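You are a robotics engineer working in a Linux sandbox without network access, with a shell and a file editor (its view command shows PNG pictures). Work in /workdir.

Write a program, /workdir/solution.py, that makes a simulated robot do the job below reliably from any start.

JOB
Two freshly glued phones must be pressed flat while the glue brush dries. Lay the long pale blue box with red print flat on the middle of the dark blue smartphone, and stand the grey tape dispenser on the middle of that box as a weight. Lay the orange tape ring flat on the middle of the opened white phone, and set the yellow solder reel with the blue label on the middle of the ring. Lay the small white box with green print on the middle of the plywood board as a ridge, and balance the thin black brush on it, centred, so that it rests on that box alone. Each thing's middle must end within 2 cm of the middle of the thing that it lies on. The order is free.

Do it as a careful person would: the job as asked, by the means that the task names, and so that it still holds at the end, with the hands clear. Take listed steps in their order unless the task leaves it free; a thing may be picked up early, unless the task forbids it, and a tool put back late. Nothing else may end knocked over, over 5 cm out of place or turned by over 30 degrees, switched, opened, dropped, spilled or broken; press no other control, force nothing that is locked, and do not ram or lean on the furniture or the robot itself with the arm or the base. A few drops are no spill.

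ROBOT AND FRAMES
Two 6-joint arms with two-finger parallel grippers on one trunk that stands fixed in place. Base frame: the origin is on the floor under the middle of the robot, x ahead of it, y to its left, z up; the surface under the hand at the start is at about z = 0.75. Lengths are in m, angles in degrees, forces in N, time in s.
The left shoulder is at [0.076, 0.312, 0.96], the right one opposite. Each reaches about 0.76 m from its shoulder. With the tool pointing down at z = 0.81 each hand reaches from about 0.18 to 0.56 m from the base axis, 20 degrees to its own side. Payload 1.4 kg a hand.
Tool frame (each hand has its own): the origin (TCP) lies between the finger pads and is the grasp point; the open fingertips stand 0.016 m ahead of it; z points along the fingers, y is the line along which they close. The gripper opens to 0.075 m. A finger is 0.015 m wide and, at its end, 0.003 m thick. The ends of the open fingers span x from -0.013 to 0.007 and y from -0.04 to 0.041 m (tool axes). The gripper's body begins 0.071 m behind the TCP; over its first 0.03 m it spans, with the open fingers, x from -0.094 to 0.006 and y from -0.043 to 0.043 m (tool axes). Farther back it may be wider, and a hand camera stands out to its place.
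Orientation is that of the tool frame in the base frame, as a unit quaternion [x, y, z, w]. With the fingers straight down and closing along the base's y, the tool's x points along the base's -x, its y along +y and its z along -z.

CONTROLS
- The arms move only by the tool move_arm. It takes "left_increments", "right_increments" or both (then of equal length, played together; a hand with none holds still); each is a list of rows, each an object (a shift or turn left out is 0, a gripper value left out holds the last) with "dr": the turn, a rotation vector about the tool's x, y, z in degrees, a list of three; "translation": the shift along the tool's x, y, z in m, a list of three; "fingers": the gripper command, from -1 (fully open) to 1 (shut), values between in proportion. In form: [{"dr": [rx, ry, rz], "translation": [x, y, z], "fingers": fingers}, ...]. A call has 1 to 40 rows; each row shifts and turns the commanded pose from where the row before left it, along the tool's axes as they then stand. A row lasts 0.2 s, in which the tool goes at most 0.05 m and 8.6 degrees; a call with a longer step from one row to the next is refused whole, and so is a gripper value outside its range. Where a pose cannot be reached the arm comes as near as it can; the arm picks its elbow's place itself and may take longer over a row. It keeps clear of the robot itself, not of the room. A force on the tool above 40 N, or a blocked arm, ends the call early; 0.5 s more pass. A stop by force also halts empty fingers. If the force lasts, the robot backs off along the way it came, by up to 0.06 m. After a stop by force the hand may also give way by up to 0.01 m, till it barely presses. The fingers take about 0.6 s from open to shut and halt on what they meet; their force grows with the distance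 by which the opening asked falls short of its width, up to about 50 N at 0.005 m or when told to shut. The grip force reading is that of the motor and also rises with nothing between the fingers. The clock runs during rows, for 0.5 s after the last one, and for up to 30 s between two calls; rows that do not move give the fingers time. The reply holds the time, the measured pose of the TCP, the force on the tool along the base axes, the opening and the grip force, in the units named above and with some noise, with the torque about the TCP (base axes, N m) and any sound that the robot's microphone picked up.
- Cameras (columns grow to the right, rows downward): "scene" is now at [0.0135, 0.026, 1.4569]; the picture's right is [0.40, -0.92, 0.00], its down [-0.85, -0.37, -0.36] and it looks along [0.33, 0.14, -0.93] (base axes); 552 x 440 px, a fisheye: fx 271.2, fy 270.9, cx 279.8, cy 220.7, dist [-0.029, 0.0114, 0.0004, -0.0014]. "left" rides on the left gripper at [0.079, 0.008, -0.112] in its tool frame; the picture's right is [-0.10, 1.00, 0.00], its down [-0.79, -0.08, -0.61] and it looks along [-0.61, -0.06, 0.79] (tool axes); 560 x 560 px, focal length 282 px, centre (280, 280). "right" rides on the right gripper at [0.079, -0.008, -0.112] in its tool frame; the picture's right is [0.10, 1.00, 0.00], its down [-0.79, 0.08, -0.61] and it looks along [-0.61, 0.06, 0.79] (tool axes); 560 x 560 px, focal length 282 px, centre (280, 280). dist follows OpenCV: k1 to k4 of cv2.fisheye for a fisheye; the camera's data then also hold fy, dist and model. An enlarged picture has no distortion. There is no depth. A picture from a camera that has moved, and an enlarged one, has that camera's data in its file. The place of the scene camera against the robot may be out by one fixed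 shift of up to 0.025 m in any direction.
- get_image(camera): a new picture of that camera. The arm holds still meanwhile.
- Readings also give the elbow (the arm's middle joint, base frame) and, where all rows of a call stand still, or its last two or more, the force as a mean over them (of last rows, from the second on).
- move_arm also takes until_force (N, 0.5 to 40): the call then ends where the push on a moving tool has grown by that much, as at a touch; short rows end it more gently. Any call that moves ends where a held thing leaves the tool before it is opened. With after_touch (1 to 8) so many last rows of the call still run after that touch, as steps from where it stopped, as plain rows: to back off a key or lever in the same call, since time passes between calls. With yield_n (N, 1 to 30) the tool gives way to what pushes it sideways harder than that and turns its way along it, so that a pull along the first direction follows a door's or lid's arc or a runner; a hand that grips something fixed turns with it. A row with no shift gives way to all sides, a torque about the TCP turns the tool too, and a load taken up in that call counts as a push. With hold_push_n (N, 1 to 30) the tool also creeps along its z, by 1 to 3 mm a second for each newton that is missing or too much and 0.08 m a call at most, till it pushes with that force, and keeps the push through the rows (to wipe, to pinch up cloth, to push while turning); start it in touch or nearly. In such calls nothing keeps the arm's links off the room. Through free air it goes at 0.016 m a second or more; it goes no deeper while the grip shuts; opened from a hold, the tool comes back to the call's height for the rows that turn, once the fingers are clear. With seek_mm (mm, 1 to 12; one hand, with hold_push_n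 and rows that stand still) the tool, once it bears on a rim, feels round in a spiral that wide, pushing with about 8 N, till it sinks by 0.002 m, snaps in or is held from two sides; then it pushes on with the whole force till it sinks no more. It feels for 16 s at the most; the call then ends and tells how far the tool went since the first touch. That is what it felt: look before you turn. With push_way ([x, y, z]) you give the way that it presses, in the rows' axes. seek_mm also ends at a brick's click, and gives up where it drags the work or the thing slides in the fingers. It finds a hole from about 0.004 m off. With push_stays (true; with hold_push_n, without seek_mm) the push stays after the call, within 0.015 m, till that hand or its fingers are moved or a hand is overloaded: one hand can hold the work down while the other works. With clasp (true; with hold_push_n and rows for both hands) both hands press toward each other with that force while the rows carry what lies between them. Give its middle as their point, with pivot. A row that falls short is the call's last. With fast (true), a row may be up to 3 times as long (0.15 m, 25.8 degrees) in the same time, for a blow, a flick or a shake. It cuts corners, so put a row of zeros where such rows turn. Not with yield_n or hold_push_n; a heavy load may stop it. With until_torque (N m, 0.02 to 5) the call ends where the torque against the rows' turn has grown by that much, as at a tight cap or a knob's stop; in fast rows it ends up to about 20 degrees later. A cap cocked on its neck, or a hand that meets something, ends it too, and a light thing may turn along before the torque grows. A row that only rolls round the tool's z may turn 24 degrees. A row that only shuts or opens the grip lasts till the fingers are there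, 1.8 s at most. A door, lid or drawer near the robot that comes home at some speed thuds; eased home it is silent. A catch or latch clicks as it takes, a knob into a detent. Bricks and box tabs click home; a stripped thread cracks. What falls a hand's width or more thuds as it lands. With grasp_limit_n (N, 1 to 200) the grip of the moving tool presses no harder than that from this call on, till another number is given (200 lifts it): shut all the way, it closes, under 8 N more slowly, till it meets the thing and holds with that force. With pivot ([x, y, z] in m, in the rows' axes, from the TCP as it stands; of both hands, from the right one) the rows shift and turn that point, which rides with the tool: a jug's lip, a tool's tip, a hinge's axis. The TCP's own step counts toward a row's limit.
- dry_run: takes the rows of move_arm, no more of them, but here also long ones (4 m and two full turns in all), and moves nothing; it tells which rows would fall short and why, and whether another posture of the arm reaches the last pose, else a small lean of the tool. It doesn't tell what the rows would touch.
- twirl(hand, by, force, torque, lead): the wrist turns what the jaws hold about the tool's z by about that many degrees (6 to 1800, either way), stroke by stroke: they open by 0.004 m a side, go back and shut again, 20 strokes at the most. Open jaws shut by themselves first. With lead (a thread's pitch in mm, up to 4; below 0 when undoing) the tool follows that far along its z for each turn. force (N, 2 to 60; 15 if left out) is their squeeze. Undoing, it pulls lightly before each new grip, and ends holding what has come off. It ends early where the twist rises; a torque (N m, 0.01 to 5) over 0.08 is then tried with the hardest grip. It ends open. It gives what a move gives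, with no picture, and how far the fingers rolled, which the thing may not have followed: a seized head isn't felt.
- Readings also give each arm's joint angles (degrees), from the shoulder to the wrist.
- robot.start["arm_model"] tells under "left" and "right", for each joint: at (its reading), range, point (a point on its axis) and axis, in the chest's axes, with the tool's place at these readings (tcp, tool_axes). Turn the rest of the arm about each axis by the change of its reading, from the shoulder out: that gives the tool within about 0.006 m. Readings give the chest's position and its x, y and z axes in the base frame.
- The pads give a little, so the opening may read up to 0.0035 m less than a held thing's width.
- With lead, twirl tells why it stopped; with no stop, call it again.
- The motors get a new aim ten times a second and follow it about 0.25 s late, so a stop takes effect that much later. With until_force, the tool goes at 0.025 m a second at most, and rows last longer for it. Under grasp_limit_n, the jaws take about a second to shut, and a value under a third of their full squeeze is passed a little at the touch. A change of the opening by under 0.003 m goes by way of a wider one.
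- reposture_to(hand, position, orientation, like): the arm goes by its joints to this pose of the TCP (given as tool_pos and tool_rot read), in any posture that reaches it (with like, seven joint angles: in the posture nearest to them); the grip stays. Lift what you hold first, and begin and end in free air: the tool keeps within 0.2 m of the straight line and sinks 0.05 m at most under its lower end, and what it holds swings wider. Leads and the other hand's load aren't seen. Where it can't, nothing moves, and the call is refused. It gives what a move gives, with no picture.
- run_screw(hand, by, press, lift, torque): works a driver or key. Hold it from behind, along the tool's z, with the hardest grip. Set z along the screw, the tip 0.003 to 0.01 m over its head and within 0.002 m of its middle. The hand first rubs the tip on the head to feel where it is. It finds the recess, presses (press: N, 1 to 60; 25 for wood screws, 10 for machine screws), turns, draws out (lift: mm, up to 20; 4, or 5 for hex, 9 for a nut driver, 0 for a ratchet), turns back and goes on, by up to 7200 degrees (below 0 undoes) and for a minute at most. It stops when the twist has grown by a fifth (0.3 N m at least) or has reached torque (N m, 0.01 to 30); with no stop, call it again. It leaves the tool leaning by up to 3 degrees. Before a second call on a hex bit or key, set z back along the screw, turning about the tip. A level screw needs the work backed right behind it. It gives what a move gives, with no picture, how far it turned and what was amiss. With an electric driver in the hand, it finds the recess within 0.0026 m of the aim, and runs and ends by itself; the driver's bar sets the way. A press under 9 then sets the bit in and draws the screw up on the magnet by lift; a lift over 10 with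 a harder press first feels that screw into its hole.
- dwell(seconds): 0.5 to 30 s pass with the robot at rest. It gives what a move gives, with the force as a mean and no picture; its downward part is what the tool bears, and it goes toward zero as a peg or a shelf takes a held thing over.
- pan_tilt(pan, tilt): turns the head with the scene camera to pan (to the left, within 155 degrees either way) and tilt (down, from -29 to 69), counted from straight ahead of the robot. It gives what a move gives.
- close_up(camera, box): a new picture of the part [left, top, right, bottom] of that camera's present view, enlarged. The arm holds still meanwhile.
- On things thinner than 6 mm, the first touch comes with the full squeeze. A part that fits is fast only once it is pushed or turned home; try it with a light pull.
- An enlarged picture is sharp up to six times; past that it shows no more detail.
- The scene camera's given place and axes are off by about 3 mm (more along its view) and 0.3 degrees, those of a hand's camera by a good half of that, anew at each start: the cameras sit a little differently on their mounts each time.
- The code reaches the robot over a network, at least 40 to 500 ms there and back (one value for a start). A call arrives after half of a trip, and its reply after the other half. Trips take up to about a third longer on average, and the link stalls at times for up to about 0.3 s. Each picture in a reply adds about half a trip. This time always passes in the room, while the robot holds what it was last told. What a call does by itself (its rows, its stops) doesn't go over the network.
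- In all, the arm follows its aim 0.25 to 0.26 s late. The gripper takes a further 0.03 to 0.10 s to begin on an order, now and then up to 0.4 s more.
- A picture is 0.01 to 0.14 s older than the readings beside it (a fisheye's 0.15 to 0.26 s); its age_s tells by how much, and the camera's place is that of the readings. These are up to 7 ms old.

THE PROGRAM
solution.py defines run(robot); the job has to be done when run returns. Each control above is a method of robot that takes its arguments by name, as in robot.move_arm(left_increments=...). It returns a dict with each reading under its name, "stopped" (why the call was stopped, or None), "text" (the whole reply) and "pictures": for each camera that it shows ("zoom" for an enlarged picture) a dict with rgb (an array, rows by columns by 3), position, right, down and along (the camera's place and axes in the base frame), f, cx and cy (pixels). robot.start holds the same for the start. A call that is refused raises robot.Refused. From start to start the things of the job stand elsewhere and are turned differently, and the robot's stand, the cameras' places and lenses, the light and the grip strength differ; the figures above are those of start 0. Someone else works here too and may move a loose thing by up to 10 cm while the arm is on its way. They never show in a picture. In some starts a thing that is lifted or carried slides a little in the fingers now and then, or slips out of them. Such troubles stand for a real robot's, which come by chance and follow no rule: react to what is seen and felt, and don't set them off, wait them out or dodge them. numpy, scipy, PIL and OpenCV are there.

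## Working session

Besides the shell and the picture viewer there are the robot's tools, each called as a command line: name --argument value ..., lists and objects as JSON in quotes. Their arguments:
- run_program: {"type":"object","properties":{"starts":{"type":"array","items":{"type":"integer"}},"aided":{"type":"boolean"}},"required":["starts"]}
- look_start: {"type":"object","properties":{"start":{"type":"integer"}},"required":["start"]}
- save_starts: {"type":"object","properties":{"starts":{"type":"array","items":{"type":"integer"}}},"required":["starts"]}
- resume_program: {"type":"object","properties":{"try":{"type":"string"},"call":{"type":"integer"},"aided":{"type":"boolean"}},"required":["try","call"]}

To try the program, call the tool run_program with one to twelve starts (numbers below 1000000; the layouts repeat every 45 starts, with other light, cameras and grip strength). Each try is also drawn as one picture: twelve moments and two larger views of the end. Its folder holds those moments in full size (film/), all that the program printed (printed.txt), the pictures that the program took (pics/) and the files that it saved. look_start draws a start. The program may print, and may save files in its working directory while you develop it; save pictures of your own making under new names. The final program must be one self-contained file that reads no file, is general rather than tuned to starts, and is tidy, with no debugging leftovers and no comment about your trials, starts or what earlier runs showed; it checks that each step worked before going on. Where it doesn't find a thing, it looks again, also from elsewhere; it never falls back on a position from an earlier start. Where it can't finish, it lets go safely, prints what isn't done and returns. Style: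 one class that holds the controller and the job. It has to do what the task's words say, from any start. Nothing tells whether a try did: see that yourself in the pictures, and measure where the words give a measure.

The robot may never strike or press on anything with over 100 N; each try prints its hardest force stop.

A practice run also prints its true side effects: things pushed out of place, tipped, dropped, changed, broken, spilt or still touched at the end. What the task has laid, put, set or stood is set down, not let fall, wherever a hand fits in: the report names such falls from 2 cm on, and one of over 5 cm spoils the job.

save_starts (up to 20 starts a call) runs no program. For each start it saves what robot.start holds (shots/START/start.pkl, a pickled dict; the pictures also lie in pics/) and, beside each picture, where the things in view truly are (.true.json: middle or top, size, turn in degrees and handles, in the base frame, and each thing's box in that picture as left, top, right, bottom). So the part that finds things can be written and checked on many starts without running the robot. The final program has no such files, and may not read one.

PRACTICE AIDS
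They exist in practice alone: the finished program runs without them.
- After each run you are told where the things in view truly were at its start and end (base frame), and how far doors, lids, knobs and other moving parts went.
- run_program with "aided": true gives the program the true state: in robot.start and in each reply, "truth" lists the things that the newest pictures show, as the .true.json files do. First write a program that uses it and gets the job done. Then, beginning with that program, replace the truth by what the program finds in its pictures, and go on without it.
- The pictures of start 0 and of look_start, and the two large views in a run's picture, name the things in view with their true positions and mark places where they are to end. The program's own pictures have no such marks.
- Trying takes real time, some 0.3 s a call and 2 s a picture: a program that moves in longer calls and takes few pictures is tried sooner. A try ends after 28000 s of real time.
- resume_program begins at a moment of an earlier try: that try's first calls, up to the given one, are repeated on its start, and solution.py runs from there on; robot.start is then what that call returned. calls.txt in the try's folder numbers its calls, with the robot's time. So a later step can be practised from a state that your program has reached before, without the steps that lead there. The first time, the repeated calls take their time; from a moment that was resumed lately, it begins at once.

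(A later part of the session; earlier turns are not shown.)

run_program --starts '[7,18,29,40,6,32]' --aided true

```text
start 7: the program ran to its end; ended at 393 s after 249 calls; force stops 0; side effects: none; picture: runs/030_start7/film.png
truly, at the start (base frame, m): blue cable box middle [0.344, 0.158, 0.762], turned 90.0 degrees; blue smartphone middle [0.56, 0.117, 0.754], turned 180.0 degrees; tape dispenser middle [0.472, 0.245, 0.786], turned -180.0 degrees; heat tape roll middle [0.673, 0.097, 0.756], turned 94.0 degrees; opened white phone middle [0.58, -0.1, 0.753], turned 90.0 degrees; solder reel middle [0.63, -0.231, 0.763], turned 90.0 degrees; small white cable box middle [0.48, -0.179, 0.765], turned 90.0 degrees; plywood work board middle [0.327, -0.07, 0.754], turned -88.0 degrees; black board brush middle [0.521, -0.319, 0.758], turned 180.0 degrees; phone battery middle [0.58, -0.128, 0.754], turned 91.0 degrees; dark phone mid-frame middle [0.69, 0.245, 0.753], turned 82.0 degrees; steel tweezers middle [0.317, -0.44, 0.754], turned 90.0 degrees; tweezers leg middle [0.323, -0.45, 0.754], turned to -0.0 degrees (shut 0.0, open 5.0); pale phone mid-frame middle [0.42, -0.45, 0.753], turned 90.0 degrees; red glue box middle [0.675, 0.46, 0.81], turned 95.0 degrees
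truly, at the end (base frame, m): blue cable box middle [0.557, 0.119, 0.771], turned 89.0 degrees; blue smartphone middle [0.56, 0.117, 0.754], turned -180.0 degrees; tape dispenser middle [0.558, 0.117, 0.819], turned 100.0 degrees; heat tape roll middle [0.583, -0.102, 0.762], turned 95.0 degrees; opened white phone middle [0.58, -0.1, 0.753], turned 90.0 degrees; solder reel middle [0.586, -0.103, 0.781], turned 64.0 degrees; small white cable box middle [0.48, -0.179, 0.765], turned 90.0 degrees; plywood work board middle [0.327, -0.07, 0.754], turned -88.0 degrees; black board brush middle [0.521, -0.319, 0.758], turned 180.0 degrees; steel tweezers middle [0.317, -0.44, 0.754], turned 90.0 degrees; tweezers leg middle [0.323, -0.45, 0.754], turned to -0.0 degrees (shut 0.0, open 5.0); red screwdriver middle [0.4, 0.511, 0.756], turned 90.0 degrees; pale phone mid-frame middle [0.42, -0.45, 0.753], turned 90.0 degrees; white adaptor box middle [0.565, -0.55, 0.78], turned 86.0 degrees
truly, parts that move: tweezers leg turns from 0 (shut) to 5 (open) degrees: -0 at the start, -0 to -0 on the way, -0 at the end; far board screw turns from 0 (shut) to 360 (open) degrees: 0 at the start, 0 to 0 on the way, 0 at the end; near board screw turns from 0 (shut) to 360 (open) degrees: 0 at the start, 0 to 0 on the way, 0 at the end; phone power key slides from 0 (shut) to 1 (open) mm: -0 at the start, -0 to -0 on the way, -0 at the end; phone quieter key slides from 0 (shut) to 1 (open) mm: -0 at the start, -0 to -0 on the way, -0 at the end; phone louder key slides from 0 (shut) to 1 (open) mm: -0 at the start, -0 to -0 on the way, -0 at the end
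Trouble: the reel has left the fingers.
Trouble: the reel has left the fingers.
Trouble: the dispenser has left the fingers.
Not done: the white box is not on the middle of the board; the brush is not on the middle of the white box.

start 18: the program ran to its end; ended at 369 s after 239 calls; force stops 0; side effects: none; picture: runs/030_start18/film.png
truly, at the start (base frame, m): blue cable box middle [0.48, 0.162, 0.762], turned 90.0 degrees; blue smartphone middle [0.56, 0.067, 0.754], turned 180.0 degrees; tape dispenser middle [0.459, 0.304, 0.786], turned -180.0 degrees; heat tape roll middle [0.644, 0.013, 0.756], turned 70.0 degrees; opened white phone middle [0.58, -0.15, 0.753], turned 90.0 degrees; small white cable box middle [0.461, -0.246, 0.765], turned 90.0 degrees; plywood work board middle [0.45, -0.05, 0.754], turned 90.0 degrees; black board brush middle [0.328, -0.408, 0.758], turned -180.0 degrees; red screwdriver middle [0.4, 0.461, 0.756], turned 90.0 degrees; phone battery middle [0.58, -0.178, 0.754], turned 91.0 degrees; red glue box middle [0.675, 0.41, 0.81], turned 95.0 degrees; red tool kit box middle [0.69, 0.402, 0.771], turned 84.0 degrees; steel tweezers middle [0.317, -0.49, 0.754], turned 90.0 degrees; tweezers leg middle [0.323, -0.5, 0.754], turned to -0.0 degrees (shut 0.0, open 5.0); white usb cable middle [0.724, 0.44, 0.754]; pale phone mid-frame middle [0.42, -0.5, 0.753], turned 90.0 degrees
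truly, at the end (base frame, m): blue cable box middle [0.559, 0.07, 0.771], turned 122.0 degrees; blue smartphone middle [0.56, 0.067, 0.754], turned -180.0 degrees; tape dispenser middle [0.56, 0.066, 0.819], turned 119.0 degrees; opened white phone middle [0.58, -0.15, 0.753], turned 90.0 degrees; solder reel middle [0.588, -0.141, 0.781], turned 105.0 degrees; small white cable box middle [0.461, -0.246, 0.765], turned 90.0 degrees; plywood work board middle [0.45, -0.05, 0.754], turned 90.0 degrees; black board brush middle [0.328, -0.408, 0.758], turned -180.0 degrees; steel tweezers middle [0.317, -0.49, 0.754], turned 90.0 degrees; tweezers leg middle [0.323, -0.5, 0.754], turned to -0.0 degrees (shut 0.0, open 5.0); red screwdriver middle [0.4, 0.461, 0.756], turned 90.0 degrees; pale phone mid-frame middle [0.42, -0.5, 0.753], turned 90.0 degrees
truly, parts that move: tweezers leg turns from 0 (shut) to 5 (open) degrees: -0 at the start, -0 to -0 on the way, -0 at the end; far board screw turns from 0 (shut) to 360 (open) degrees: 0 at the start, 0 to 0 on the way, 0 at the end; phone louder key slides from 0 (shut) to 1 (open) mm: -0 at the start, -0 to -0 on the way, -0 at the end; phone quieter key slides from 0 (shut) to 1 (open) mm: -0 at the start, -0 to -0 on the way, -0 at the end; phone power key slides from 0 (shut) to 1 (open) mm: -0 at the start, -0 to -0 on the way, -0 at the end
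Trouble: the reel has left the fingers.
Trouble: the reel has left the fingers.
Trouble: the dispenser has left the fingers.
Not done: the white box is not on the middle of the board; the brush is not on the middle of the white box.

start 29: the program ran to its end; ended at 431 s after 296 calls; force stops 0; side effects: none; picture: runs/030_start29/film.png
truly, at the start (base frame, m): blue cable box middle [0.325, 0.221, 0.762], turned 90.0 degrees; blue smartphone middle [0.56, 0.117, 0.754], turned 180.0 degrees; tape dispenser middle [0.447, 0.41, 0.786], turned -180.0 degrees; heat tape roll middle [0.653, 0.074, 0.756], turned 95.0 degrees; opened white phone middle [0.58, -0.1, 0.753], turned 90.0 degrees; solder reel middle [0.63, -0.231, 0.763], turned 90.0 degrees; small white cable box middle [0.353, -0.119, 0.765], turned 90.0 degrees; plywood work board middle [0.45, 0.0, 0.754], turned 90.0 degrees; black board brush middle [0.356, -0.318, 0.758], turned 180.0 degrees; phone battery middle [0.58, -0.128, 0.754], turned 91.0 degrees; tweezers leg middle [0.323, -0.45, 0.754], turned to -0.0 degrees (shut 0.0, open 5.0); steel tweezers middle [0.317, -0.44, 0.754], turned 90.0 degrees; pale phone mid-frame middle [0.42, -0.45, 0.753], turned 90.0 degrees; red screwdriver middle [0.4, 0.511, 0.756], turned 90.0 degrees; iron stand middle [0.783, -0.103, 0.792], turned 90.0 degrees
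truly, at the end (base frame, m): blue cable box middle [0.551, 0.117, 0.771], turned 102.0 degrees; blue smartphone middle [0.56, 0.117, 0.754], turned -180.0 degrees; tape dispenser middle [0.557, 0.114, 0.819], turned 101.0 degrees; opened white phone middle [0.578, -0.1, 0.753], turned 90.0 degrees; solder reel middle [0.584, -0.108, 0.781], turned 83.0 degrees; small white cable box middle [0.353, -0.119, 0.765], turned 90.0 degrees; plywood work board middle [0.45, 0.0, 0.754], turned 90.0 degrees; black board brush middle [0.356, -0.318, 0.758], turned 180.0 degrees; steel tweezers middle [0.317, -0.44, 0.754], turned 90.0 degrees; tweezers leg middle [0.323, -0.45, 0.754], turned to -0.0 degrees (shut 0.0, open 5.0); red screwdriver middle [0.4, 0.511, 0.756], turned 90.0 degrees; pale phone mid-frame middle [0.42, -0.45, 0.753], turned 90.0 degrees
truly, parts that move: tweezers leg turns from 0 (shut) to 5 (open) degrees: -0 at the start, -0 to -0 on the way, -0 at the end; far board screw turns from 0 (shut) to 360 (open) degrees: 0 at the start, 0 to 0 on the way, 0 at the end; near board screw turns from 0 (shut) to 360 (open) degrees: 0 at the start, 0 to 0 on the way, 0 at the end; phone louder key slides from 0 (shut) to 1 (open) mm: -0 at the start, -0 to -0 on the way, -0 at the end; phone quieter key slides from 0 (shut) to 1 (open) mm: -0 at the start, -0 to -0 on the way, -0 at the end; phone power key slides from 0 (shut) to 1 (open) mm: -0 at the start, -0 to -0 on the way, -0 at the end
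Trouble: the reel has left the fingers.
Trouble: the reel has left the fingers.
Trouble: the dispenser has left the fingers.
Trouble: the dispenser has left the fingers.
Not done: the white box is not on the middle of the board; the brush is not on the middle of the white box.

start 40: the program ran to its end; ended at 512 s after 324 calls; force stops 0; side effects: tape dispenser tipped; picture: runs/030_start40/film.png
truly, at the start (base frame, m): blue cable box middle [0.401, 0.076, 0.762], turned 90.0 degrees; blue smartphone middle [0.61, 0.067, 0.754], turned 180.0 degrees; tape dispenser middle [0.531, 0.296, 0.788], turned 180.0 degrees; heat tape roll middle [0.7, -0.101, 0.756], turned 176.0 degrees; opened white phone middle [0.63, -0.15, 0.753], turned 90.0 degrees; solder reel middle [0.68, -0.281, 0.763], turned 90.0 degrees; small white cable box middle [0.488, -0.248, 0.765], turned 90.0 degrees; plywood work board middle [0.5, -0.05, 0.754], turned 90.0 degrees; black board brush middle [0.474, -0.349, 0.758], turned 180.0 degrees; red screwdriver middle [0.45, 0.461, 0.756], turned 90.0 degrees; phone battery middle [0.63, -0.178, 0.754], turned 91.0 degrees; steel tweezers middle [0.367, -0.49, 0.754], turned 90.0 degrees; tweezers leg middle [0.373, -0.5, 0.754], turned to -0.0 degrees (shut 0.0, open 5.0); pale phone mid-frame middle [0.47, -0.5, 0.753], turned 90.0 degrees
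truly, at the end (base frame, m): blue cable box middle [0.606, 0.062, 0.771], turned 131.0 degrees; blue smartphone middle [0.61, 0.067, 0.754], turned 180.0 degrees; tape dispenser middle [0.664, 0.145, 0.785], turned 132.0 degrees; opened white phone middle [0.627, -0.15, 0.753], turned 92.0 degrees; solder reel middle [0.646, -0.145, 0.781], turned 90.0 degrees; small white cable box middle [0.488, -0.248, 0.765], turned 90.0 degrees; plywood work board middle [0.5, -0.05, 0.754], turned 90.0 degrees; black board brush middle [0.474, -0.349, 0.758], turned 180.0 degrees; steel tweezers middle [0.367, -0.49, 0.754], turned 90.0 degrees; tweezers leg middle [0.373, -0.5, 0.754], turned to -0.0 degrees (shut 0.0, open 5.0); red screwdriver middle [0.45, 0.461, 0.756], turned 90.0 degrees; pale phone mid-frame middle [0.47, -0.5, 0.753], turned 90.0 degrees
truly, parts that move: tweezers leg turns from 0 (shut) to 5 (open) degrees: -0 at the start, -0 to -0 on the way, -0 at the end; near board screw turns from 0 (shut) to 360 (open) degrees: 0 at the start, 0 to 0 on the way, 0 at the end; far board screw turns from 0 (shut) to 360 (open) degrees: 0 at the start, 0 to 0 on the way, 0 at the end; phone power key slides from 0 (shut) to 1 (open) mm: -0 at the start, -0 to -0 on the way, -0 at the end; phone quieter key slides from 0 (shut) to 1 (open) mm: -0 at the start, -0 to -0 on the way, -0 at the end; phone louder key slides from 0 (shut) to 1 (open) mm: -0 at the start, -0 to -0 on the way, -0 at the end
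Trouble: the reel has left the fingers.
Trouble: the reel has left the fingers.
Trouble: the dispenser has left the fingers.
Not done: the white box is not on the middle of the board; the brush is not on the middle of the white box; the dispenser is not on the middle of the blue box.

start 6: the program ran to its end; ended at 759 s after 408 calls; force stops 0; side effects: charger box doesn't lie flat; picture: runs/030_start6/film.png
truly, at the start (base frame, m): blue cable box middle [0.403, 0.23, 0.762], turned 90.0 degrees; blue smartphone middle [0.51, 0.067, 0.754], turned 180.0 degrees; tape dispenser middle [0.405, 0.348, 0.786], turned -180.0 degrees; heat tape roll middle [0.73, 0.034, 0.756], turned 0.0 degrees; opened white phone middle [0.53, -0.15, 0.753], turned 90.0 degrees; solder reel middle [0.58, -0.281, 0.763], turned 90.0 degrees; small white cable box middle [0.275, -0.233, 0.765], turned 90.0 degrees; plywood work board middle [0.385, -0.089, 0.754], turned 84.0 degrees; black board brush middle [0.442, -0.368, 0.758], turned 180.0 degrees; phone battery middle [0.53, -0.178, 0.754], turned 91.0 degrees; dark phone mid-frame middle [0.64, 0.195, 0.753], turned 82.0 degrees; pale phone mid-frame middle [0.37, -0.5, 0.753], turned 90.0 degrees; red screwdriver middle [0.35, 0.461, 0.756], turned 90.0 degrees; iron stand middle [0.733, -0.153, 0.792], turned 90.0 degrees; steel parts dish middle [0.692, -0.312, 0.757], turned 90.0 degrees; blue main board middle [0.735, -0.07, 0.751], turned 62.0 degrees
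truly, at the end (base frame, m): blue cable box middle [0.556, 0.056, 0.769], turned 89.0 degrees; blue smartphone middle [0.512, 0.066, 0.754], turned 179.0 degrees; tape dispenser middle [0.404, 0.35, 0.786], turned 170.0 degrees; opened white phone middle [0.53, -0.15, 0.753], turned 90.0 degrees; solder reel middle [0.534, -0.146, 0.781], turned 108.0 degrees; small white cable box middle [0.275, -0.233, 0.765], turned 90.0 degrees; plywood work board middle [0.385, -0.089, 0.754], turned 84.0 degrees; black board brush middle [0.442, -0.368, 0.758], turned 180.0 degrees; red screwdriver middle [0.35, 0.461, 0.756], turned 90.0 degrees; steel tweezers middle [0.267, -0.49, 0.754], turned 90.0 degrees; tweezers leg middle [0.273, -0.5, 0.754], turned to -0.0 degrees (shut 0.0, open 5.0); pale phone mid-frame middle [0.37, -0.5, 0.753], turned 90.0 degrees; phone battery middle [0.53, -0.178, 0.754], turned 91.0 degrees; white adaptor box middle [0.515, -0.6, 0.78], turned 86.0 degrees; red glue box middle [0.625, 0.41, 0.81], turned 95.0 degrees
truly, parts that move: tweezers leg turns from 0 (shut) to 5 (open) degrees: -0 at the start, -0 to -0 on the way, -0 at the end; far board screw turns from 0 (shut) to 360 (open) degrees: 0 at the start, 0 to 0 on the way, 0 at the end; near board screw turns from 0 (shut) to 360 (open) degrees: 0 at the start, 0 to 0 on the way, 0 at the end; phone louder key slides from 0 (shut) to 1 (open) mm: -0 at the start, -0 to -0 on the way, -0 at the end; phone quieter key slides from 0 (shut) to 1 (open) mm: -0 at the start, -0 to -0 on the way, -0 at the end; phone power key slides from 0 (shut) to 1 (open) mm: -0 at the start, -0 to -0 on the way, -0 at the end
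Trouble: the reel has left the fingers.
Trouble: the reel has left the fingers.
Trouble: the dispenser is not where it was.
Trouble: the dispenser has left the fingers.
Trouble: the dispenser has left the fingers.
Trouble: no hand can bring the blue box to its place.
Trouble: no hand can bring the blue box to its place.
Trouble: no hand can bring the blue box to its place.
Trouble: no hand can bring the blue box to its place.
Trouble: no hand can bring the blue box to its place.
Trouble: no hand can bring the blue box to its place.
Trouble: no hand can bring the blue box to its place.
Trouble: no hand can bring the blue box to its place.
Not done: the white box is not on the middle of the board; the brush is not on the middle of the white box; the blue box is not on the middle of the smartphone; the dispenser is not on the middle of the blue box.

start 32: the program ran to its end; ended at 482 s after 300 calls; force stops 0; side effects: none; picture: runs/030_start32/film.png
truly, at the start (base frame, m): blue cable box middle [0.298, 0.188, 0.762], turned 90.0 degrees; blue smartphone middle [0.51, 0.068, 0.754], turned -180.0 degrees; tape dispenser middle [0.448, 0.29, 0.786], turned -180.0 degrees; heat tape roll middle [0.703, 0.058, 0.756], turned 107.0 degrees; opened white phone middle [0.53, -0.15, 0.753], turned 90.0 degrees; solder reel middle [0.58, -0.281, 0.763], turned 90.0 degrees; small white cable box middle [0.408, -0.218, 0.765], turned 90.0 degrees; plywood work board middle [0.317, -0.038, 0.754], turned -10.0 degrees; black board brush middle [0.313, -0.365, 0.758], turned -180.0 degrees; phone battery middle [0.53, -0.178, 0.754], turned 92.0 degrees; red screwdriver middle [0.35, 0.461, 0.756], turned 90.0 degrees; dark phone mid-frame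 middle [0.64, 0.195, 0.753], turned 82.0 degrees; tweezers leg middle [0.273, -0.5, 0.754], turned to -0.0 degrees (shut 0.0, open 5.0); steel tweezers middle [0.267, -0.49, 0.754], turned 90.0 degrees
truly, at the end (base frame, m): blue cable box middle [0.503, 0.07, 0.771], turned 92.0 degrees; blue smartphone middle [0.505, 0.066, 0.754], turned -179.0 degrees; tape dispenser middle [0.5, 0.071, 0.819], turned 91.0 degrees; heat tape roll middle [0.533, -0.154, 0.762], turned 107.0 degrees; opened white phone middle [0.53, -0.15, 0.753], turned 90.0 degrees; solder reel middle [0.534, -0.15, 0.781], turned 85.0 degrees; small white cable box middle [0.408, -0.218, 0.765], turned 90.0 degrees; plywood work board middle [0.317, -0.038, 0.754], turned -10.0 degrees; black board brush middle [0.313, -0.365, 0.758], turned -180.0 degrees; red screwdriver middle [0.35, 0.461, 0.756], turned 90.0 degrees; steel tweezers middle [0.267, -0.49, 0.754], turned 90.0 degrees; tweezers leg middle [0.273, -0.5, 0.754], turned to -0.0 degrees (shut 0.0, open 5.0); pale phone mid-frame middle [0.37, -0.5, 0.753], turned 90.0 degrees; phone battery middle [0.53, -0.178, 0.754], turned 91.0 degrees; white adaptor box middle [0.515, -0.6, 0.78], turned 86.0 degrees; red glue box middle [0.625, 0.41, 0.81], turned 95.0 degrees
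truly, parts that move: tweezers leg turns from 0 (shut) to 5 (open) degrees: -0 at the start, -0 to -0 on the way, -0 at the end; far board screw turns from 0 (shut) to 360 (open) degrees: 0 at the start, 0 to 0 on the way, 0 at the end; near board screw turns from 0 (shut) to 360 (open) degrees: 0 at the start, 0 to 0 on the way, 0 at the end; phone power key slides from 0 (shut) to 1 (open) mm: -0 at the start, -0 to -0 on the way, -0 at the end
Trouble: the reel has left the fingers.
Trouble: the reel has left the fingers.
Trouble: the dispenser has left the fingers.
Trouble: the dispenser has left the fingers.
Not done: the white box is not on the middle of the board; the brush is not on the middle of the white box.
```

```bash
cd /workdir; for s in 40 6; do echo "== $s"; grep -E "ADVANCE|DROPPED|LIES|TROUBLE|miss |errs|LOOK" runs/030_start$s/dbg.txt | cut -c1-250 | sed -e 's/^\(.\{9\}\) *errs.*TRUE/\1      TRUE/' | head -70; done
```

```text
== 40
 10   5.0      TRUE {}
 10   5.0    miss {} missing []
 10   5.0 ADVANCE ring [704 -101 750 93 0 0]
 57  85.7      TRUE {'ring': 7}
 57  85.7    miss {'ring': 4.9} missing []
 57  85.7 ADVANCE reel [668 -281 750 0 0 0]
 74 111.3 DROPPED reel [618 -188 801 5 2 -0]
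 75 112.2 TROUBLE RuntimeError('the reel has left the fingers')
 86 118.9      TRUE {'ring': 7}
 86 118.9    miss {'ring': 4.9} missing []
 86 118.9    LIES reel [0.63, -0.189, 0.777] 95.0 tilt 16 [619 -186 764 1 6 14]
 86 118.9 ADVANCE reel [619 -186 764 1 6 14]
106 159.0 DROPPED reel [631 -171 808 15 8 9]
107 159.9 TROUBLE RuntimeError('the reel has left the fingers')
118 166.6      TRUE {'ring': 20}
118 166.6    miss {'ring': 19.9} missing []
118 166.6    LIES reel [0.626, -0.186, 0.77] 92.0 tilt 1 [614 -186 757 0 0 0]
118 166.6 ADVANCE ring [637 -131 757 144 0 0]
157 227.9      TRUE {'ring': 20}
157 227.9    miss {'ring': 19.9} missing []
157 227.9 ADVANCE ring [637 -131 757 144 0 0]
193 269.8      TRUE {'ring': 7}
193 269.8    miss {'ring': 5.9} missing []
193 269.8 ADVANCE reel [671 -282 750 3 0 0]
230 313.2      TRUE {'ring': 7, 'reel': 12}
230 313.2    miss {'ring': 5.9, 'reel': 7.2} missing []
230 313.2 ADVANCE blue box [408 78 750 89 0 0]
266 357.0      TRUE {'ring': 7, 'reel': 12, 'blue box': 1}
266 357.0    miss {'ring': 5.9, 'reel': 7.2, 'blue box': 0.5} missing []
266 357.0 ADVANCE dispenser [539 297 750 -0 0 0]
285 395.8 DROPPED dispenser [641 85 841 -46 5 4]
286 396.6 TROUBLE RuntimeError('the dispenser has left the fingers')
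297 404.9      TRUE {'ring': 7, 'reel': 12, 'blue box': 6}
297 404.9    miss {'ring': 5.9, 'reel': 6.5, 'blue box': 6.7} missing ['dispenser']
297 404.9    LIES dispenser [0.664, 0.145, 0.785] 132.0 tilt 100 None
297 404.9 LOOK AROUND left
312 474.0 LOOK AROUND right
== 6
 12   9.8      TRUE {}
 12   9.8    miss {} missing []
 12   9.8 ADVANCE ring [723 40 750 -3 0 0]
 53 103.8      TRUE {'ring': 2}
 53 103.8    miss {'ring': 2.9} missing []
 53 103.8 ADVANCE reel [557 -275 750 0 0 0]
 69 136.3 DROPPED reel [503 -158 801 0 2 0]
 70 137.3 TROUBLE RuntimeError('the reel has left the fingers')
 81 145.4      TRUE {'ring': 13}
 81 145.4    miss {'ring': 11.9} missing []
 81 145.4    LIES reel [0.532, -0.18, 0.778] 101.0 tilt 15 [511 -174 764 18 10 11]
 81 145.4 ADVANCE reel [511 -174 764 18 10 11]
 96 187.0 DROPPED reel [519 -157 798 8 6 9]
 97 188.0 TROUBLE RuntimeError('the reel has left the fingers')
107 195.0      TRUE {'ring': 17}
107 195.0    miss {'ring': 16.8} missing []
107 195.0    LIES reel [0.534, -0.181, 0.777] 101.0 tilt 14 [513 -175 763 9 7 11]
107 195.0 ADVANCE ring [529 -128 757 6 0 0]
140 254.1      TRUE {'ring': 17}
140 254.1    miss {'ring': 16.8} missing []
140 254.1 ADVANCE ring [529 -128 757 6 0 0]
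173 302.4      TRUE {'ring': 1}
173 302.4    miss {'ring': 0.8} missing []
173 302.4 ADVANCE reel [558 -278 750 7 0 0]
211 361.0      TRUE {'ring': 1, 'reel': 6}
211 361.0    miss {'ring': 1.3, 'reel': 2.5} missing []
211 361.0 ADVANCE blue box [397 237 750 90 0 0]
250 420.1      TRUE {'ring': 1, 'reel': 6, 'blue box': 5}
250 420.1    miss {'ring': 1.3, 'reel': 2.5, 'blue box': 3.6} missing []
250 420.1 ADVANCE dispenser [398 354 750 0 0 0]
254 430.4 TROUBLE RuntimeError('the dispenser is not where it was')
263 442.5      TRUE {'ring': 1, 'reel': 6, 'blue box': 5}
263 442.5    miss {'ring': 1.3, 'reel': 2.5, 'blue box': 3.6} missing []
263 442.5 ADVANCE dispenser [336 332 750 1 0 0]
278 484.4 DROPPED dispenser [474 110 812 -75 1 -0]
279 485.4 TROUBLE RuntimeError('the dispenser has left the fingers')
290 494.9      TRUE {'ring': 1, 'reel': 6, 'blue box': 15}
290 494.9    miss {'ring': 1.3, 'reel': 2.5, 'blue box': 14.6} missing []
290 494.9    LIES dispenser [0.456, 0.11, 0.796] 93.0 tilt 40 [473 117 769 -87 -0 41]
290 494.9 ADVANCE dispenser [473 117 769 -87 -0 41]
311 561.8 DROPPED dispenser [495 104 845 -85 4 42]
312 562.9 TROUBLE RuntimeError('the dispenser has left the fingers')
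324 574.8      TRUE {'ring': 1, 'reel': 6, 'blue box': 41}
324 574.8    miss {'ring': 1.3, 'reel': 2.5, 'blue box': 42.2} missing []
324 574.8    LIES dispenser [0.484, 0.1, 0.803] 91.0 tilt 25 [492 106 770 -89 0 25]
324 574.8 ADVANCE blue box [543 61 759 90 0 0]
360 660.5      TRUE {'ring': 1, 'reel': 6}
360 660.5    miss {'ring': 1.3, 'reel': 2.5} missing []
360 660.5 ADVANCE blue box [545 62 758 90 -0 20]
360 660.5 TROUBLE RuntimeError('no hand can bring the blue box to its place')
366 660.5      TRUE {'ring': 1, 'reel': 6}
366 660.5    miss {'ring': 1.3, 'reel': 2.5} missing []
366 660.5 ADVANCE blue box [545 62 758 90 0 20]
366 660.5 TROUBLE RuntimeError('no hand can bring the blue box to its place')
372 660.5      TRUE {'ring': 1, 'reel': 6}
372 660.5    miss {'ring': 1.3, 'reel': 2.5} missing []
372 660.5 ADVANCE blue box [545 62 758 90 0 20]
372 660.5 TROUBLE RuntimeError('no hand can bring the blue box to its place')
378 660.5      TRUE {'ring': 1, 'reel': 6}
378 660.5    miss {'ring': 1.4, 'reel': 2.5} missing []
378 660.5 ADVANCE blue box [545 62 758 90 0 20]
378 660.5 TROUBLE RuntimeError('no hand can bring the blue box to its place')
384 660.5      TRUE {'ring': 1, 'reel': 6}
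384 660.5    miss {'ring': 1.4, 'reel': 2.5} missing []
384 660.5 ADVANCE blue box [545 62 758 90 -0 20]
384 660.5 TROUBLE RuntimeError('no hand can bring the blue box to its place')
390 660.5      TRUE {'ring': 1, 'reel': 6}
390 660.5    miss {'ring': 1.4, 'reel': 2.5} missing []
390 660.5 ADVANCE blue box [545 62 758 90 -0 20]
390 660.5 TROUBLE RuntimeError('no hand can bring the blue box to its place')
```

View /workdir/runs/030_start40/film.png

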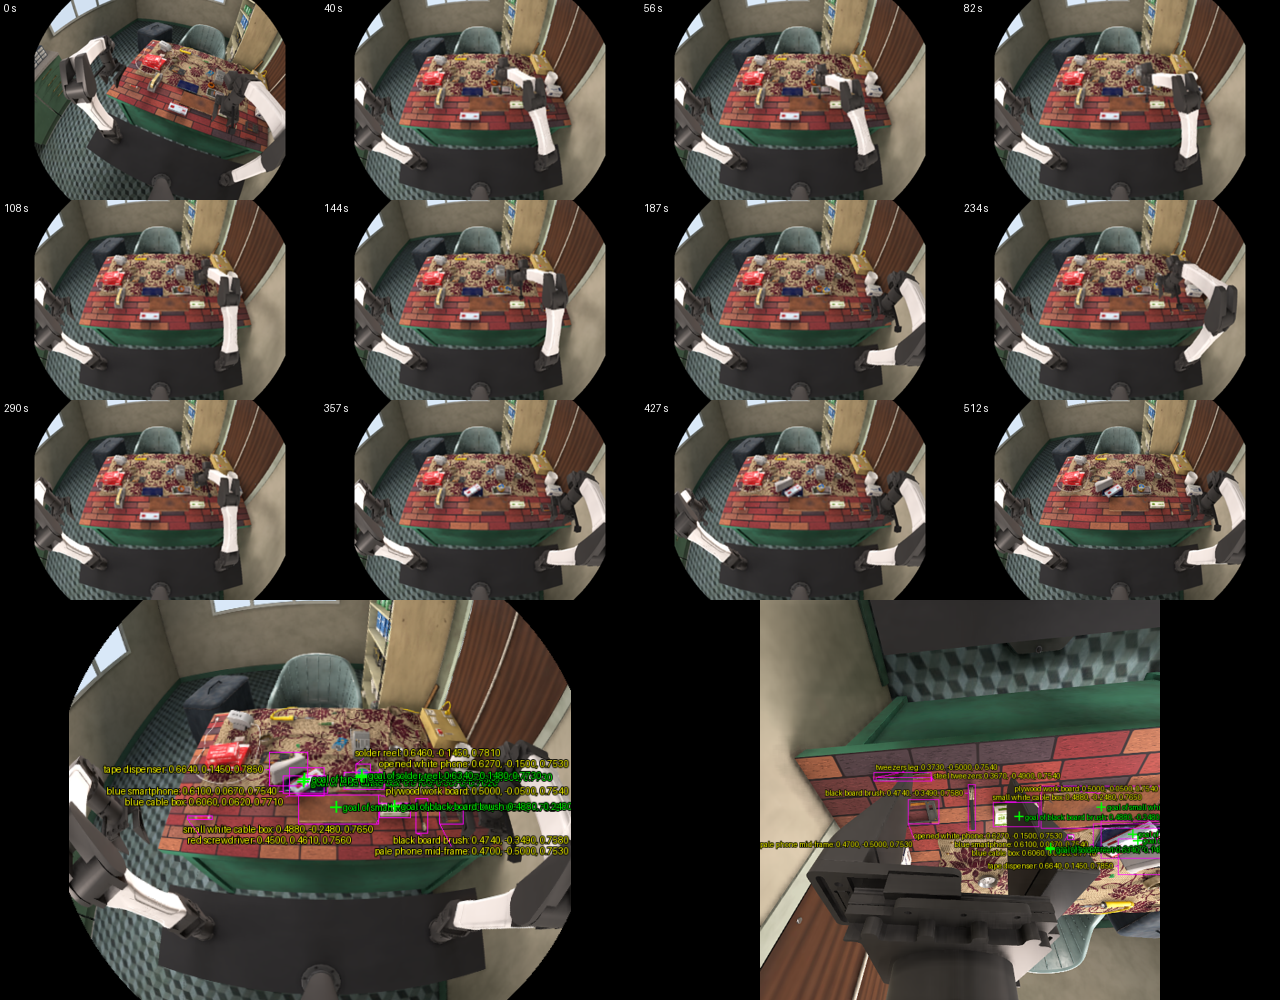

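```bash
cd /workdir; awk '$1>=266 && $1<=290' runs/030_start40/dbg.txt | cut -c1-200; echo;  awk '$1>=263 && $1<=362' runs/030_start6/dbg.txt | grep -v "look \|errs\|SURVEY" | cut -c1-200
```

```text
266 357.0 SURVEY drop 12 real 749 dispenser [539 297 750 -0 0 0]; reel [634 -144 769 1 0 0]; blue box [616 68 759 130 0 0]; white box [491 -246 750 89 0 0]; smartphone [616 68 750 270 0 0]; white phon
266 357.0    errs dispenser(2 -0) reel(-17 -0) blue box(1 0) white box(-2 1) smartphone(0 0) white phone(0 -1) board(0 0) ring(-2 -0) brush(-6 1) TRUE {'ring': 7, 'reel': 12, 'blue box': 1}
266 357.0    miss {'ring': 5.9, 'reel': 7.2, 'blue box': 0.5} missing []
266 357.0 ADVANCE dispenser [539 297 750 -0 0 0]
266 357.0   plan dispenser  blue box 0.44 left [531 297 780 -0 40 0]
266 357.0   plan dispenser  blue box 1.44 left [531 297 780 -0 40 0]
266 357.0   plan dispenser  blue box 2.44 left [531 297 771 -0 40 0]
267 360.2     fingers 75 -> 75.2 0.1 [-0 -1 0 -0 -0 0]
269 364.0     go left [531 297 870 -0 40 0] off [-6 -0 -2 0 -1 -0] calls 2 slack 4.7 F [-6.3  0.5  0.9]
270 364.0   look left 151 157 [-1.4  0.3 -0.8] [3.1 5.  2. ] 
270 364.0    track dispenser True stay 1.22 seen 0.88 best 1.20 [-2 -1 0 0 0 0]  search 1.21 0.87 [-2 -1 0 0 0 0] (2 -0)
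270 364.0   plan dispenser  blue box 0.44 left [531 297 780 -0 40 0]
273 373.6     go left [531 297 868 -0 40 0] off [1 0 -1 0 0 0] calls 3 slack 4.7 F [-2.9  0.7 -0.1]
274 373.6   look left 145 142 [-1.3  0.1 -1. ] [2.8 3.6 1.6] 
274 373.6    track dispenser True stay 1.18 seen 0.86 best 1.13 [-8 -1 0 -1 0 0]  search 1.18 0.87 [4 -1 0 0 0 0] (2 -0)
274 373.6   plan dispenser  blue box 0.44 left [531 297 780 -0 40 0]
276 383.8     go left [531 297 781 -0 40 0] off [0 -1 -1 -0 0 0] calls 2 slack 4.7 F [ 0.3 -0.3  2.4]
277 385.5     fingers 0 -> 58.2 60.2 [-0 2 -0 0 -0 0]
282 390.9     go left [531 298 800 -0 40 0] off [-1 -1 0 0 0 -0] calls 4 slack 4.7 F [ 1.3  1.3 -7.4]
284 393.6     go left [617 202 822 -25 40 0] off [0 1 -1 -0 -1 0] calls 2 slack 4.0 F [-12.3   2.   -4.7]
285 395.8 DROPPED dispenser [641 85 841 -46 5 4]
286 396.6     go left [611 74 844 -50 40 0] off [22 17 26 4 5 4] calls 2 slack 1.7 F [ 1.3 -0.3 -0.5]
286 396.6 TROUBLE RuntimeError('the dispenser has left the fingers')
287 397.6     fingers 75 -> 75.0 0.0 [0 0 0 -0 0 0]
288 399.4     go left [632 91 962 -46 45 4] off [1 -1 2 -0 1 0] calls 1 slack 0.6 F [-10.1   3.9  -3.5]

263 442.5    track dispenser True stay 0.13 seen 1.00 best 0.19 [4 -1 0 5 0 0] MOVED [-63 -22 0 1 0 0] search 1.67 1.00 [-63 -22 0 1 0 0] (2 1)
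263 442.5    miss {'ring': 1.3, 'reel': 2.5, 'blue box': 3.6} missing []
263 442.5 ADVANCE dispenser [336 332 750 1 0 0]
263 442.5   plan dispenser  blue box 0.34 left [333 331 780 1 20 0]
263 442.5   plan dispenser  blue box 1.34 left [333 331 780 1 20 0]
263 442.5   plan dispenser  blue box 2.34 left [333 331 771 1 20 0]
264 458.8     fingers 75 -> 75.0 0.0 [0 1 0 -0 0 0]
265 460.9     go left [333 331 870 1 20 0] off [2 1 -1 -0 0 -0] calls 1 slack 2.4 F [2.5 0.7 1.3]
266 460.9    track dispenser True stay 1.51 seen 0.90 best 1.51 [-1 0 0 0 0 0]   (2 0)
266 460.9   plan dispenser  blue box 0.35 left [333 331 780 1 20 0]
268 465.8     go left [333 331 857 1 20 0] off [0 -0 -1 -0 -0 0] calls 2 slack 2.4 F [-0.1  0.1  2.2]
269 465.8    track dispenser True stay 1.49 seen 0.91 best 1.49 [-3 0 0 0 0 0]   (2 0)
269 465.8   plan dispenser  blue box 0.35 left [333 331 780 1 20 0]
271 472.0     go left [333 331 781 1 20 0] off [-0 -0 -1 -0 -0 0] calls 2 slack 1.6 F [-1.   1.   1.9]
272 473.5     fingers 0 -> 57.9 56.9 [-0 0 -1 -0 0 -0]
274 476.6     go left [332 331 800 1 20 0] off [-1 0 0 0 -0 0] calls 1 slack 2.1 F [ 3.4  1.6 -7.2]
275 478.1     go left [332 331 831 1 20 0] off [-3 -0 -4 -0 -0 -0] calls 1 slack 2.4 F [-0.1  0.6 -8.1]
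278 484.4 DROPPED dispenser [474 110 812 -75 1 -0]
279 485.4     go left [500 74 833 -90 20 0] off [-26 39 9 15 1 0] calls 4 slack 1.8 F [-3.7  0.5 -1.9]
279 485.4 TROUBLE RuntimeError('the dispenser has left the fingers')
280 486.7     fingers 75 -> 74.7 0.1 [0 -0 0 0 0 0]
281 488.8     go left [474 112 935 -75 21 0] off [7 -2 2 -0 1 1] calls 1 slack 1.9 F [-2.7  1.2 -2.7]
284 494.9     go left [220 480 1000 29 0 0] off [-5 -3 -1 1 0 1] calls 3 slack 0.7 F [-2.  -2.2 -1.7]
290 494.9    track dispenser True stay 0.30 seen 1.00 best 0.36 [-1 -8 0 -6 0 0] MOVED [-6 -1 -6 -10 8 41] search 1.38 1.00 [-6 -1 -6 -10 8 41] (20 -8)
290 494.9    track blue box True stay 0.82 seen 0.63 best 1.23 [10 -3 0 9 0 0] MOVED [16 -2 0 3 0 0] search 1.89 0.64 [16 -2 0 3 0 0] (-1 1)
290 494.9    track dispenser True stay 1.38 seen 1.00 best 1.38 [0 0 0 0 0 0] MOVED [5 8 -8 -2 -8 0] search 1.45 1.00 [5 8 -8 -2 -8 0] (24 1)
290 494.9    miss {'ring': 1.3, 'reel': 2.5, 'blue box': 14.6} missing []
290 494.9    LIES dispenser [0.456, 0.11, 0.796] 93.0 tilt 40 [473 117 769 -87 -0 41]
290 494.9 ADVANCE dispenser [473 117 769 -87 -0 41]
290 494.9   plan dispenser  blue box 0.45 left [453 121 792 -87 30 41]
290 494.9   plan dispenser  blue box 1.45 left [453 121 792 -87 30 41]
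290 494.9   plan dispenser  blue box 2.43 left [458 120 788 -87 25 37]
290 494.9   plan dispenser  blue box 0.73 right [454 108 792 93 40 -41]
290 494.9   plan dispenser  blue box 1.73 right [454 108 792 93 40 -41]
290 494.9   plan dispenser  blue box 2.74 right [459 108 788 93 40 -37]
291 519.2     fingers 75 -> 74.7 0.0 [0 0 1 0 0 0]
294 526.8     go left [453 121 910 -87 30 41] off [-5 -3 -4 -1 -0 -1] calls 3 slack 3.1 F [-5.5  2.2  0.4]
295 528.2     go left [453 121 882 -87 30 41] off [3 -1 5 0 0 0] calls 1 slack 3.1 F [-0.1 -0.5  2. ]
296 528.2    track dispenser True stay 1.25 seen 0.83 best 1.25 [0 0 0 0 0 0]  search 1.29 0.83 [-2 -1 -1 -0 0 -2] (25 0)
296 528.2   plan dispenser  blue box 0.45 left [453 121 792 -87 30 41]
298 537.0     go left [455 123 892 -90 27 40] off [2 -0 2 -0 0 0] calls 2 slack 3.1 F [ 0.1 -0.8 -3. ]
299 538.5     go left [403 118 892 -87 30 41] off [2 -0 3 -0 0 -0] calls 1 slack 2.2 F [ 6.5 -3.3 -1.3]
301 541.1     go left [403 118 850 -87 30 41] off [1 -0 2 0 0 1] calls 2 slack 2.2 F [0.2 0.  2.9]
302 541.1    track dispenser True stay 1.30 seen 0.90 best 1.30 [0 4 0 -0 0 0] MOVED [1 5 3 -0 0 3] search 1.31 0.89 [1 5 3 -0 0 3] (26 5)
302 541.1   plan dispenser  blue box 0.55 left [454 126 794 -87 30 44]
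304 551.7     go left [454 126 795 -87 30 44] off [-0 -1 0 -0 -0 0] calls 2 slack 2.8 F [-3.4  0.4  3.4]
305 553.2     fingers 0 -> 58.6 56.9 [-1 0 -1 0 1 -1]
309 558.7     go left [452 125 814 -87 30 43] off [-4 2 -3 -0 -1 -0] calls 3 slack 2.8 F [  2.4  -0.9 -10. ]
310 560.2     go left [448 127 832 -88 30 43] off [-0 0 1 0 1 1] calls 1 slack 2.8 F [  1.    0.9 -10.1]
311 561.8 DROPPED dispenser [495 104 845 -85 4 42]
312 562.9     go left [516 74 834 -87 30 0] off [-42 35 34 2 4 42] calls 2 slack 2.4 F [-0.6  0.1 -1.3]
312 562.9 TROUBLE RuntimeError('the dispenser has left the fingers')
313 564.2     fingers 75 -> 75.0 0.1 [0 -0 0 -0 -0 0]
315 567.3     go left [474 109 960 -85 34 42] off [-0 1 4 0 0 1] calls 2 slack 3.3 F [-1.3 -0.9  0.1]
318 574.8     go left [220 480 1000 29 0 0] off [-2 1 -1 1 0 0] calls 3 slack 0.5 F [-0.7 -1.7 -3.1]
324 574.8    track dispenser True stay 0.27 seen 1.00 best 0.38 [8 2 0 -1 0 0] MOVED [-8 -4 -1 -4 3 27] search 1.40 1.00 [-8 -4 -1 -4 3 27] (11 -7)
324 574.8    track blue box True stay 0.66 seen 0.36 best 0.82 [-2 -8 0 4 0 0] MOVED [27 -7 0 -3 0 0] search 1.90 0.64 [34 -7 -9 -4 0 0] (0 -1)
324 574.8    track dispenser True stay 1.40 seen 1.00 best 1.40 [0 0 0 0 0 0] MOVED [-2 7 -17 1 -2 -10] search 1.39 1.00 [-2 7 -17 1 -2 -10] (9 -0)
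324 574.8    track dispenser True stay 1.39 seen 1.00 best 1.39 [0 0 0 0 0 0] MOVED [7 -1 5 -1 -1 8] search 1.42 1.00 [7 -1 5 -1 -1 8] (16 -1)
324 574.8    miss {'ring': 1.3, 'reel': 2.5, 'blue box': 42.2} missing []
324 574.8    LIES dispenser [0.484, 0.1, 0.803] 91.0 tilt 25 [492 106 770 -89 0 25]
324 574.8 ADVANCE blue box [543 61 759 90 0 0]
324 574.8   plan dispenser  [399 354 750 0 0 0] 0.35 left [479 107 798 -89 15 25]
324 574.8   plan dispenser  [399 354 750 0 0 0] 1.35 left [479 107 798 -89 15 25]
324 574.8   plan dispenser  [399 354 750 0 0 0] 2.35 left [483 107 790 -89 15 25]
325 599.7     fingers 75 -> 75.0 0.0 [1 0 0 -0 0 0]
328 606.1     go left [479 107 903 -89 15 25] off [1 2 1 -0 -1 0] calls 3 slack 4.6 F [-7.1  5.1 -1.6]
329 607.6     go left [479 107 888 -89 15 25] off [2 -1 5 -0 0 1] calls 1 slack 4.6 F [0.  0.1 0.8]
330 607.6    track dispenser True stay 1.32 seen 0.90 best 1.32 [-1 -2 0 0 0 0] MOVED [-1 -2 -0 0 1 -0] search 1.33 0.90 [-1 -2 -0 0 1 -0] (14 -2)
330 607.6   plan dispenser  [399 354 750 0 0 0] 0.40 left [479 105 798 -89 16 24]
332 617.0     go left [447 107 868 -89 16 24] off [-1 -0 -0 -0 -0 -0] calls 2 slack 4.5 F [ 2.4 -1.4 -1. ]
333 617.0    track dispenser True stay 1.35 seen 1.00 best 1.36 [0 8 0 0 0 0] MOVED [2 1 2 1 -1 2] search 1.40 1.00 [2 1 2 1 -1 2] (16 -1)
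333 617.0   plan dispenser  [399 354 750 0 0 0] 0.45 left [480 106 799 -88 16 26]
336 629.8     go left [480 106 800 -88 16 26] off [1 0 -0 -0 -0 0] calls 3 slack 4.5 F [-3.7  2.  -0.5]
337 631.3     fingers 0 -> 58.0 56.8 [-1 0 -1 0 -0 -0]
340 635.6     go left [480 106 820 -88 16 26] off [-1 -0 1 0 0 -0] calls 2 slack 4.5 F [ 4.3 -2.9 -7.8]
342 638.8     go left [391 215 810 -49 15 13] off [-3 -0 1 0 0 -0] calls 2 slack 3.7 F [ 3.  -2.3 -7.9]
344 642.0     go left [398 355 800 -10 15 0] off [1 -2 0 1 0 -0] calls 2 slack 4.1 F [-3.4 -1.  -4.9]
346 645.1     go left [398 355 800 -10 15 0] off [2 -1 1 -0 0 -1] calls 1 slack 4.2 F [-5.4 -0.5 -4.6]
349 649.3     go left [398 355 785 -10 15 0] off [1 1 0 0 0 0] calls 2 slack 4.2 F [ 1.3  1.  -4.8]
350 652.6     press [0 1 -3 0 0 0] F [ 1.7 -0.3  3.6]
351 654.1     fingers 75 -> 75.1 0.0 [7 1 1 0 2 1]
352 656.1     go left [406 357 875 -10 17 1] off [-3 1 -9 0 -1 -0] calls 1 slack 4.1 F [-2.3 -2.1 -1.7]
354 660.5     go left [220 480 1000 29 0 0] off [0 -1 2 1 1 0] calls 2 slack 0.7 F [ 1.  -0.3  0.1]
360 660.5    miss {'ring': 1.3, 'reel': 2.5} missing []
360 660.5 ADVANCE blue box [545 62 758 90 -0 20]
360 660.5 TROUBLE RuntimeError('no hand can bring the blue box to its place')
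```

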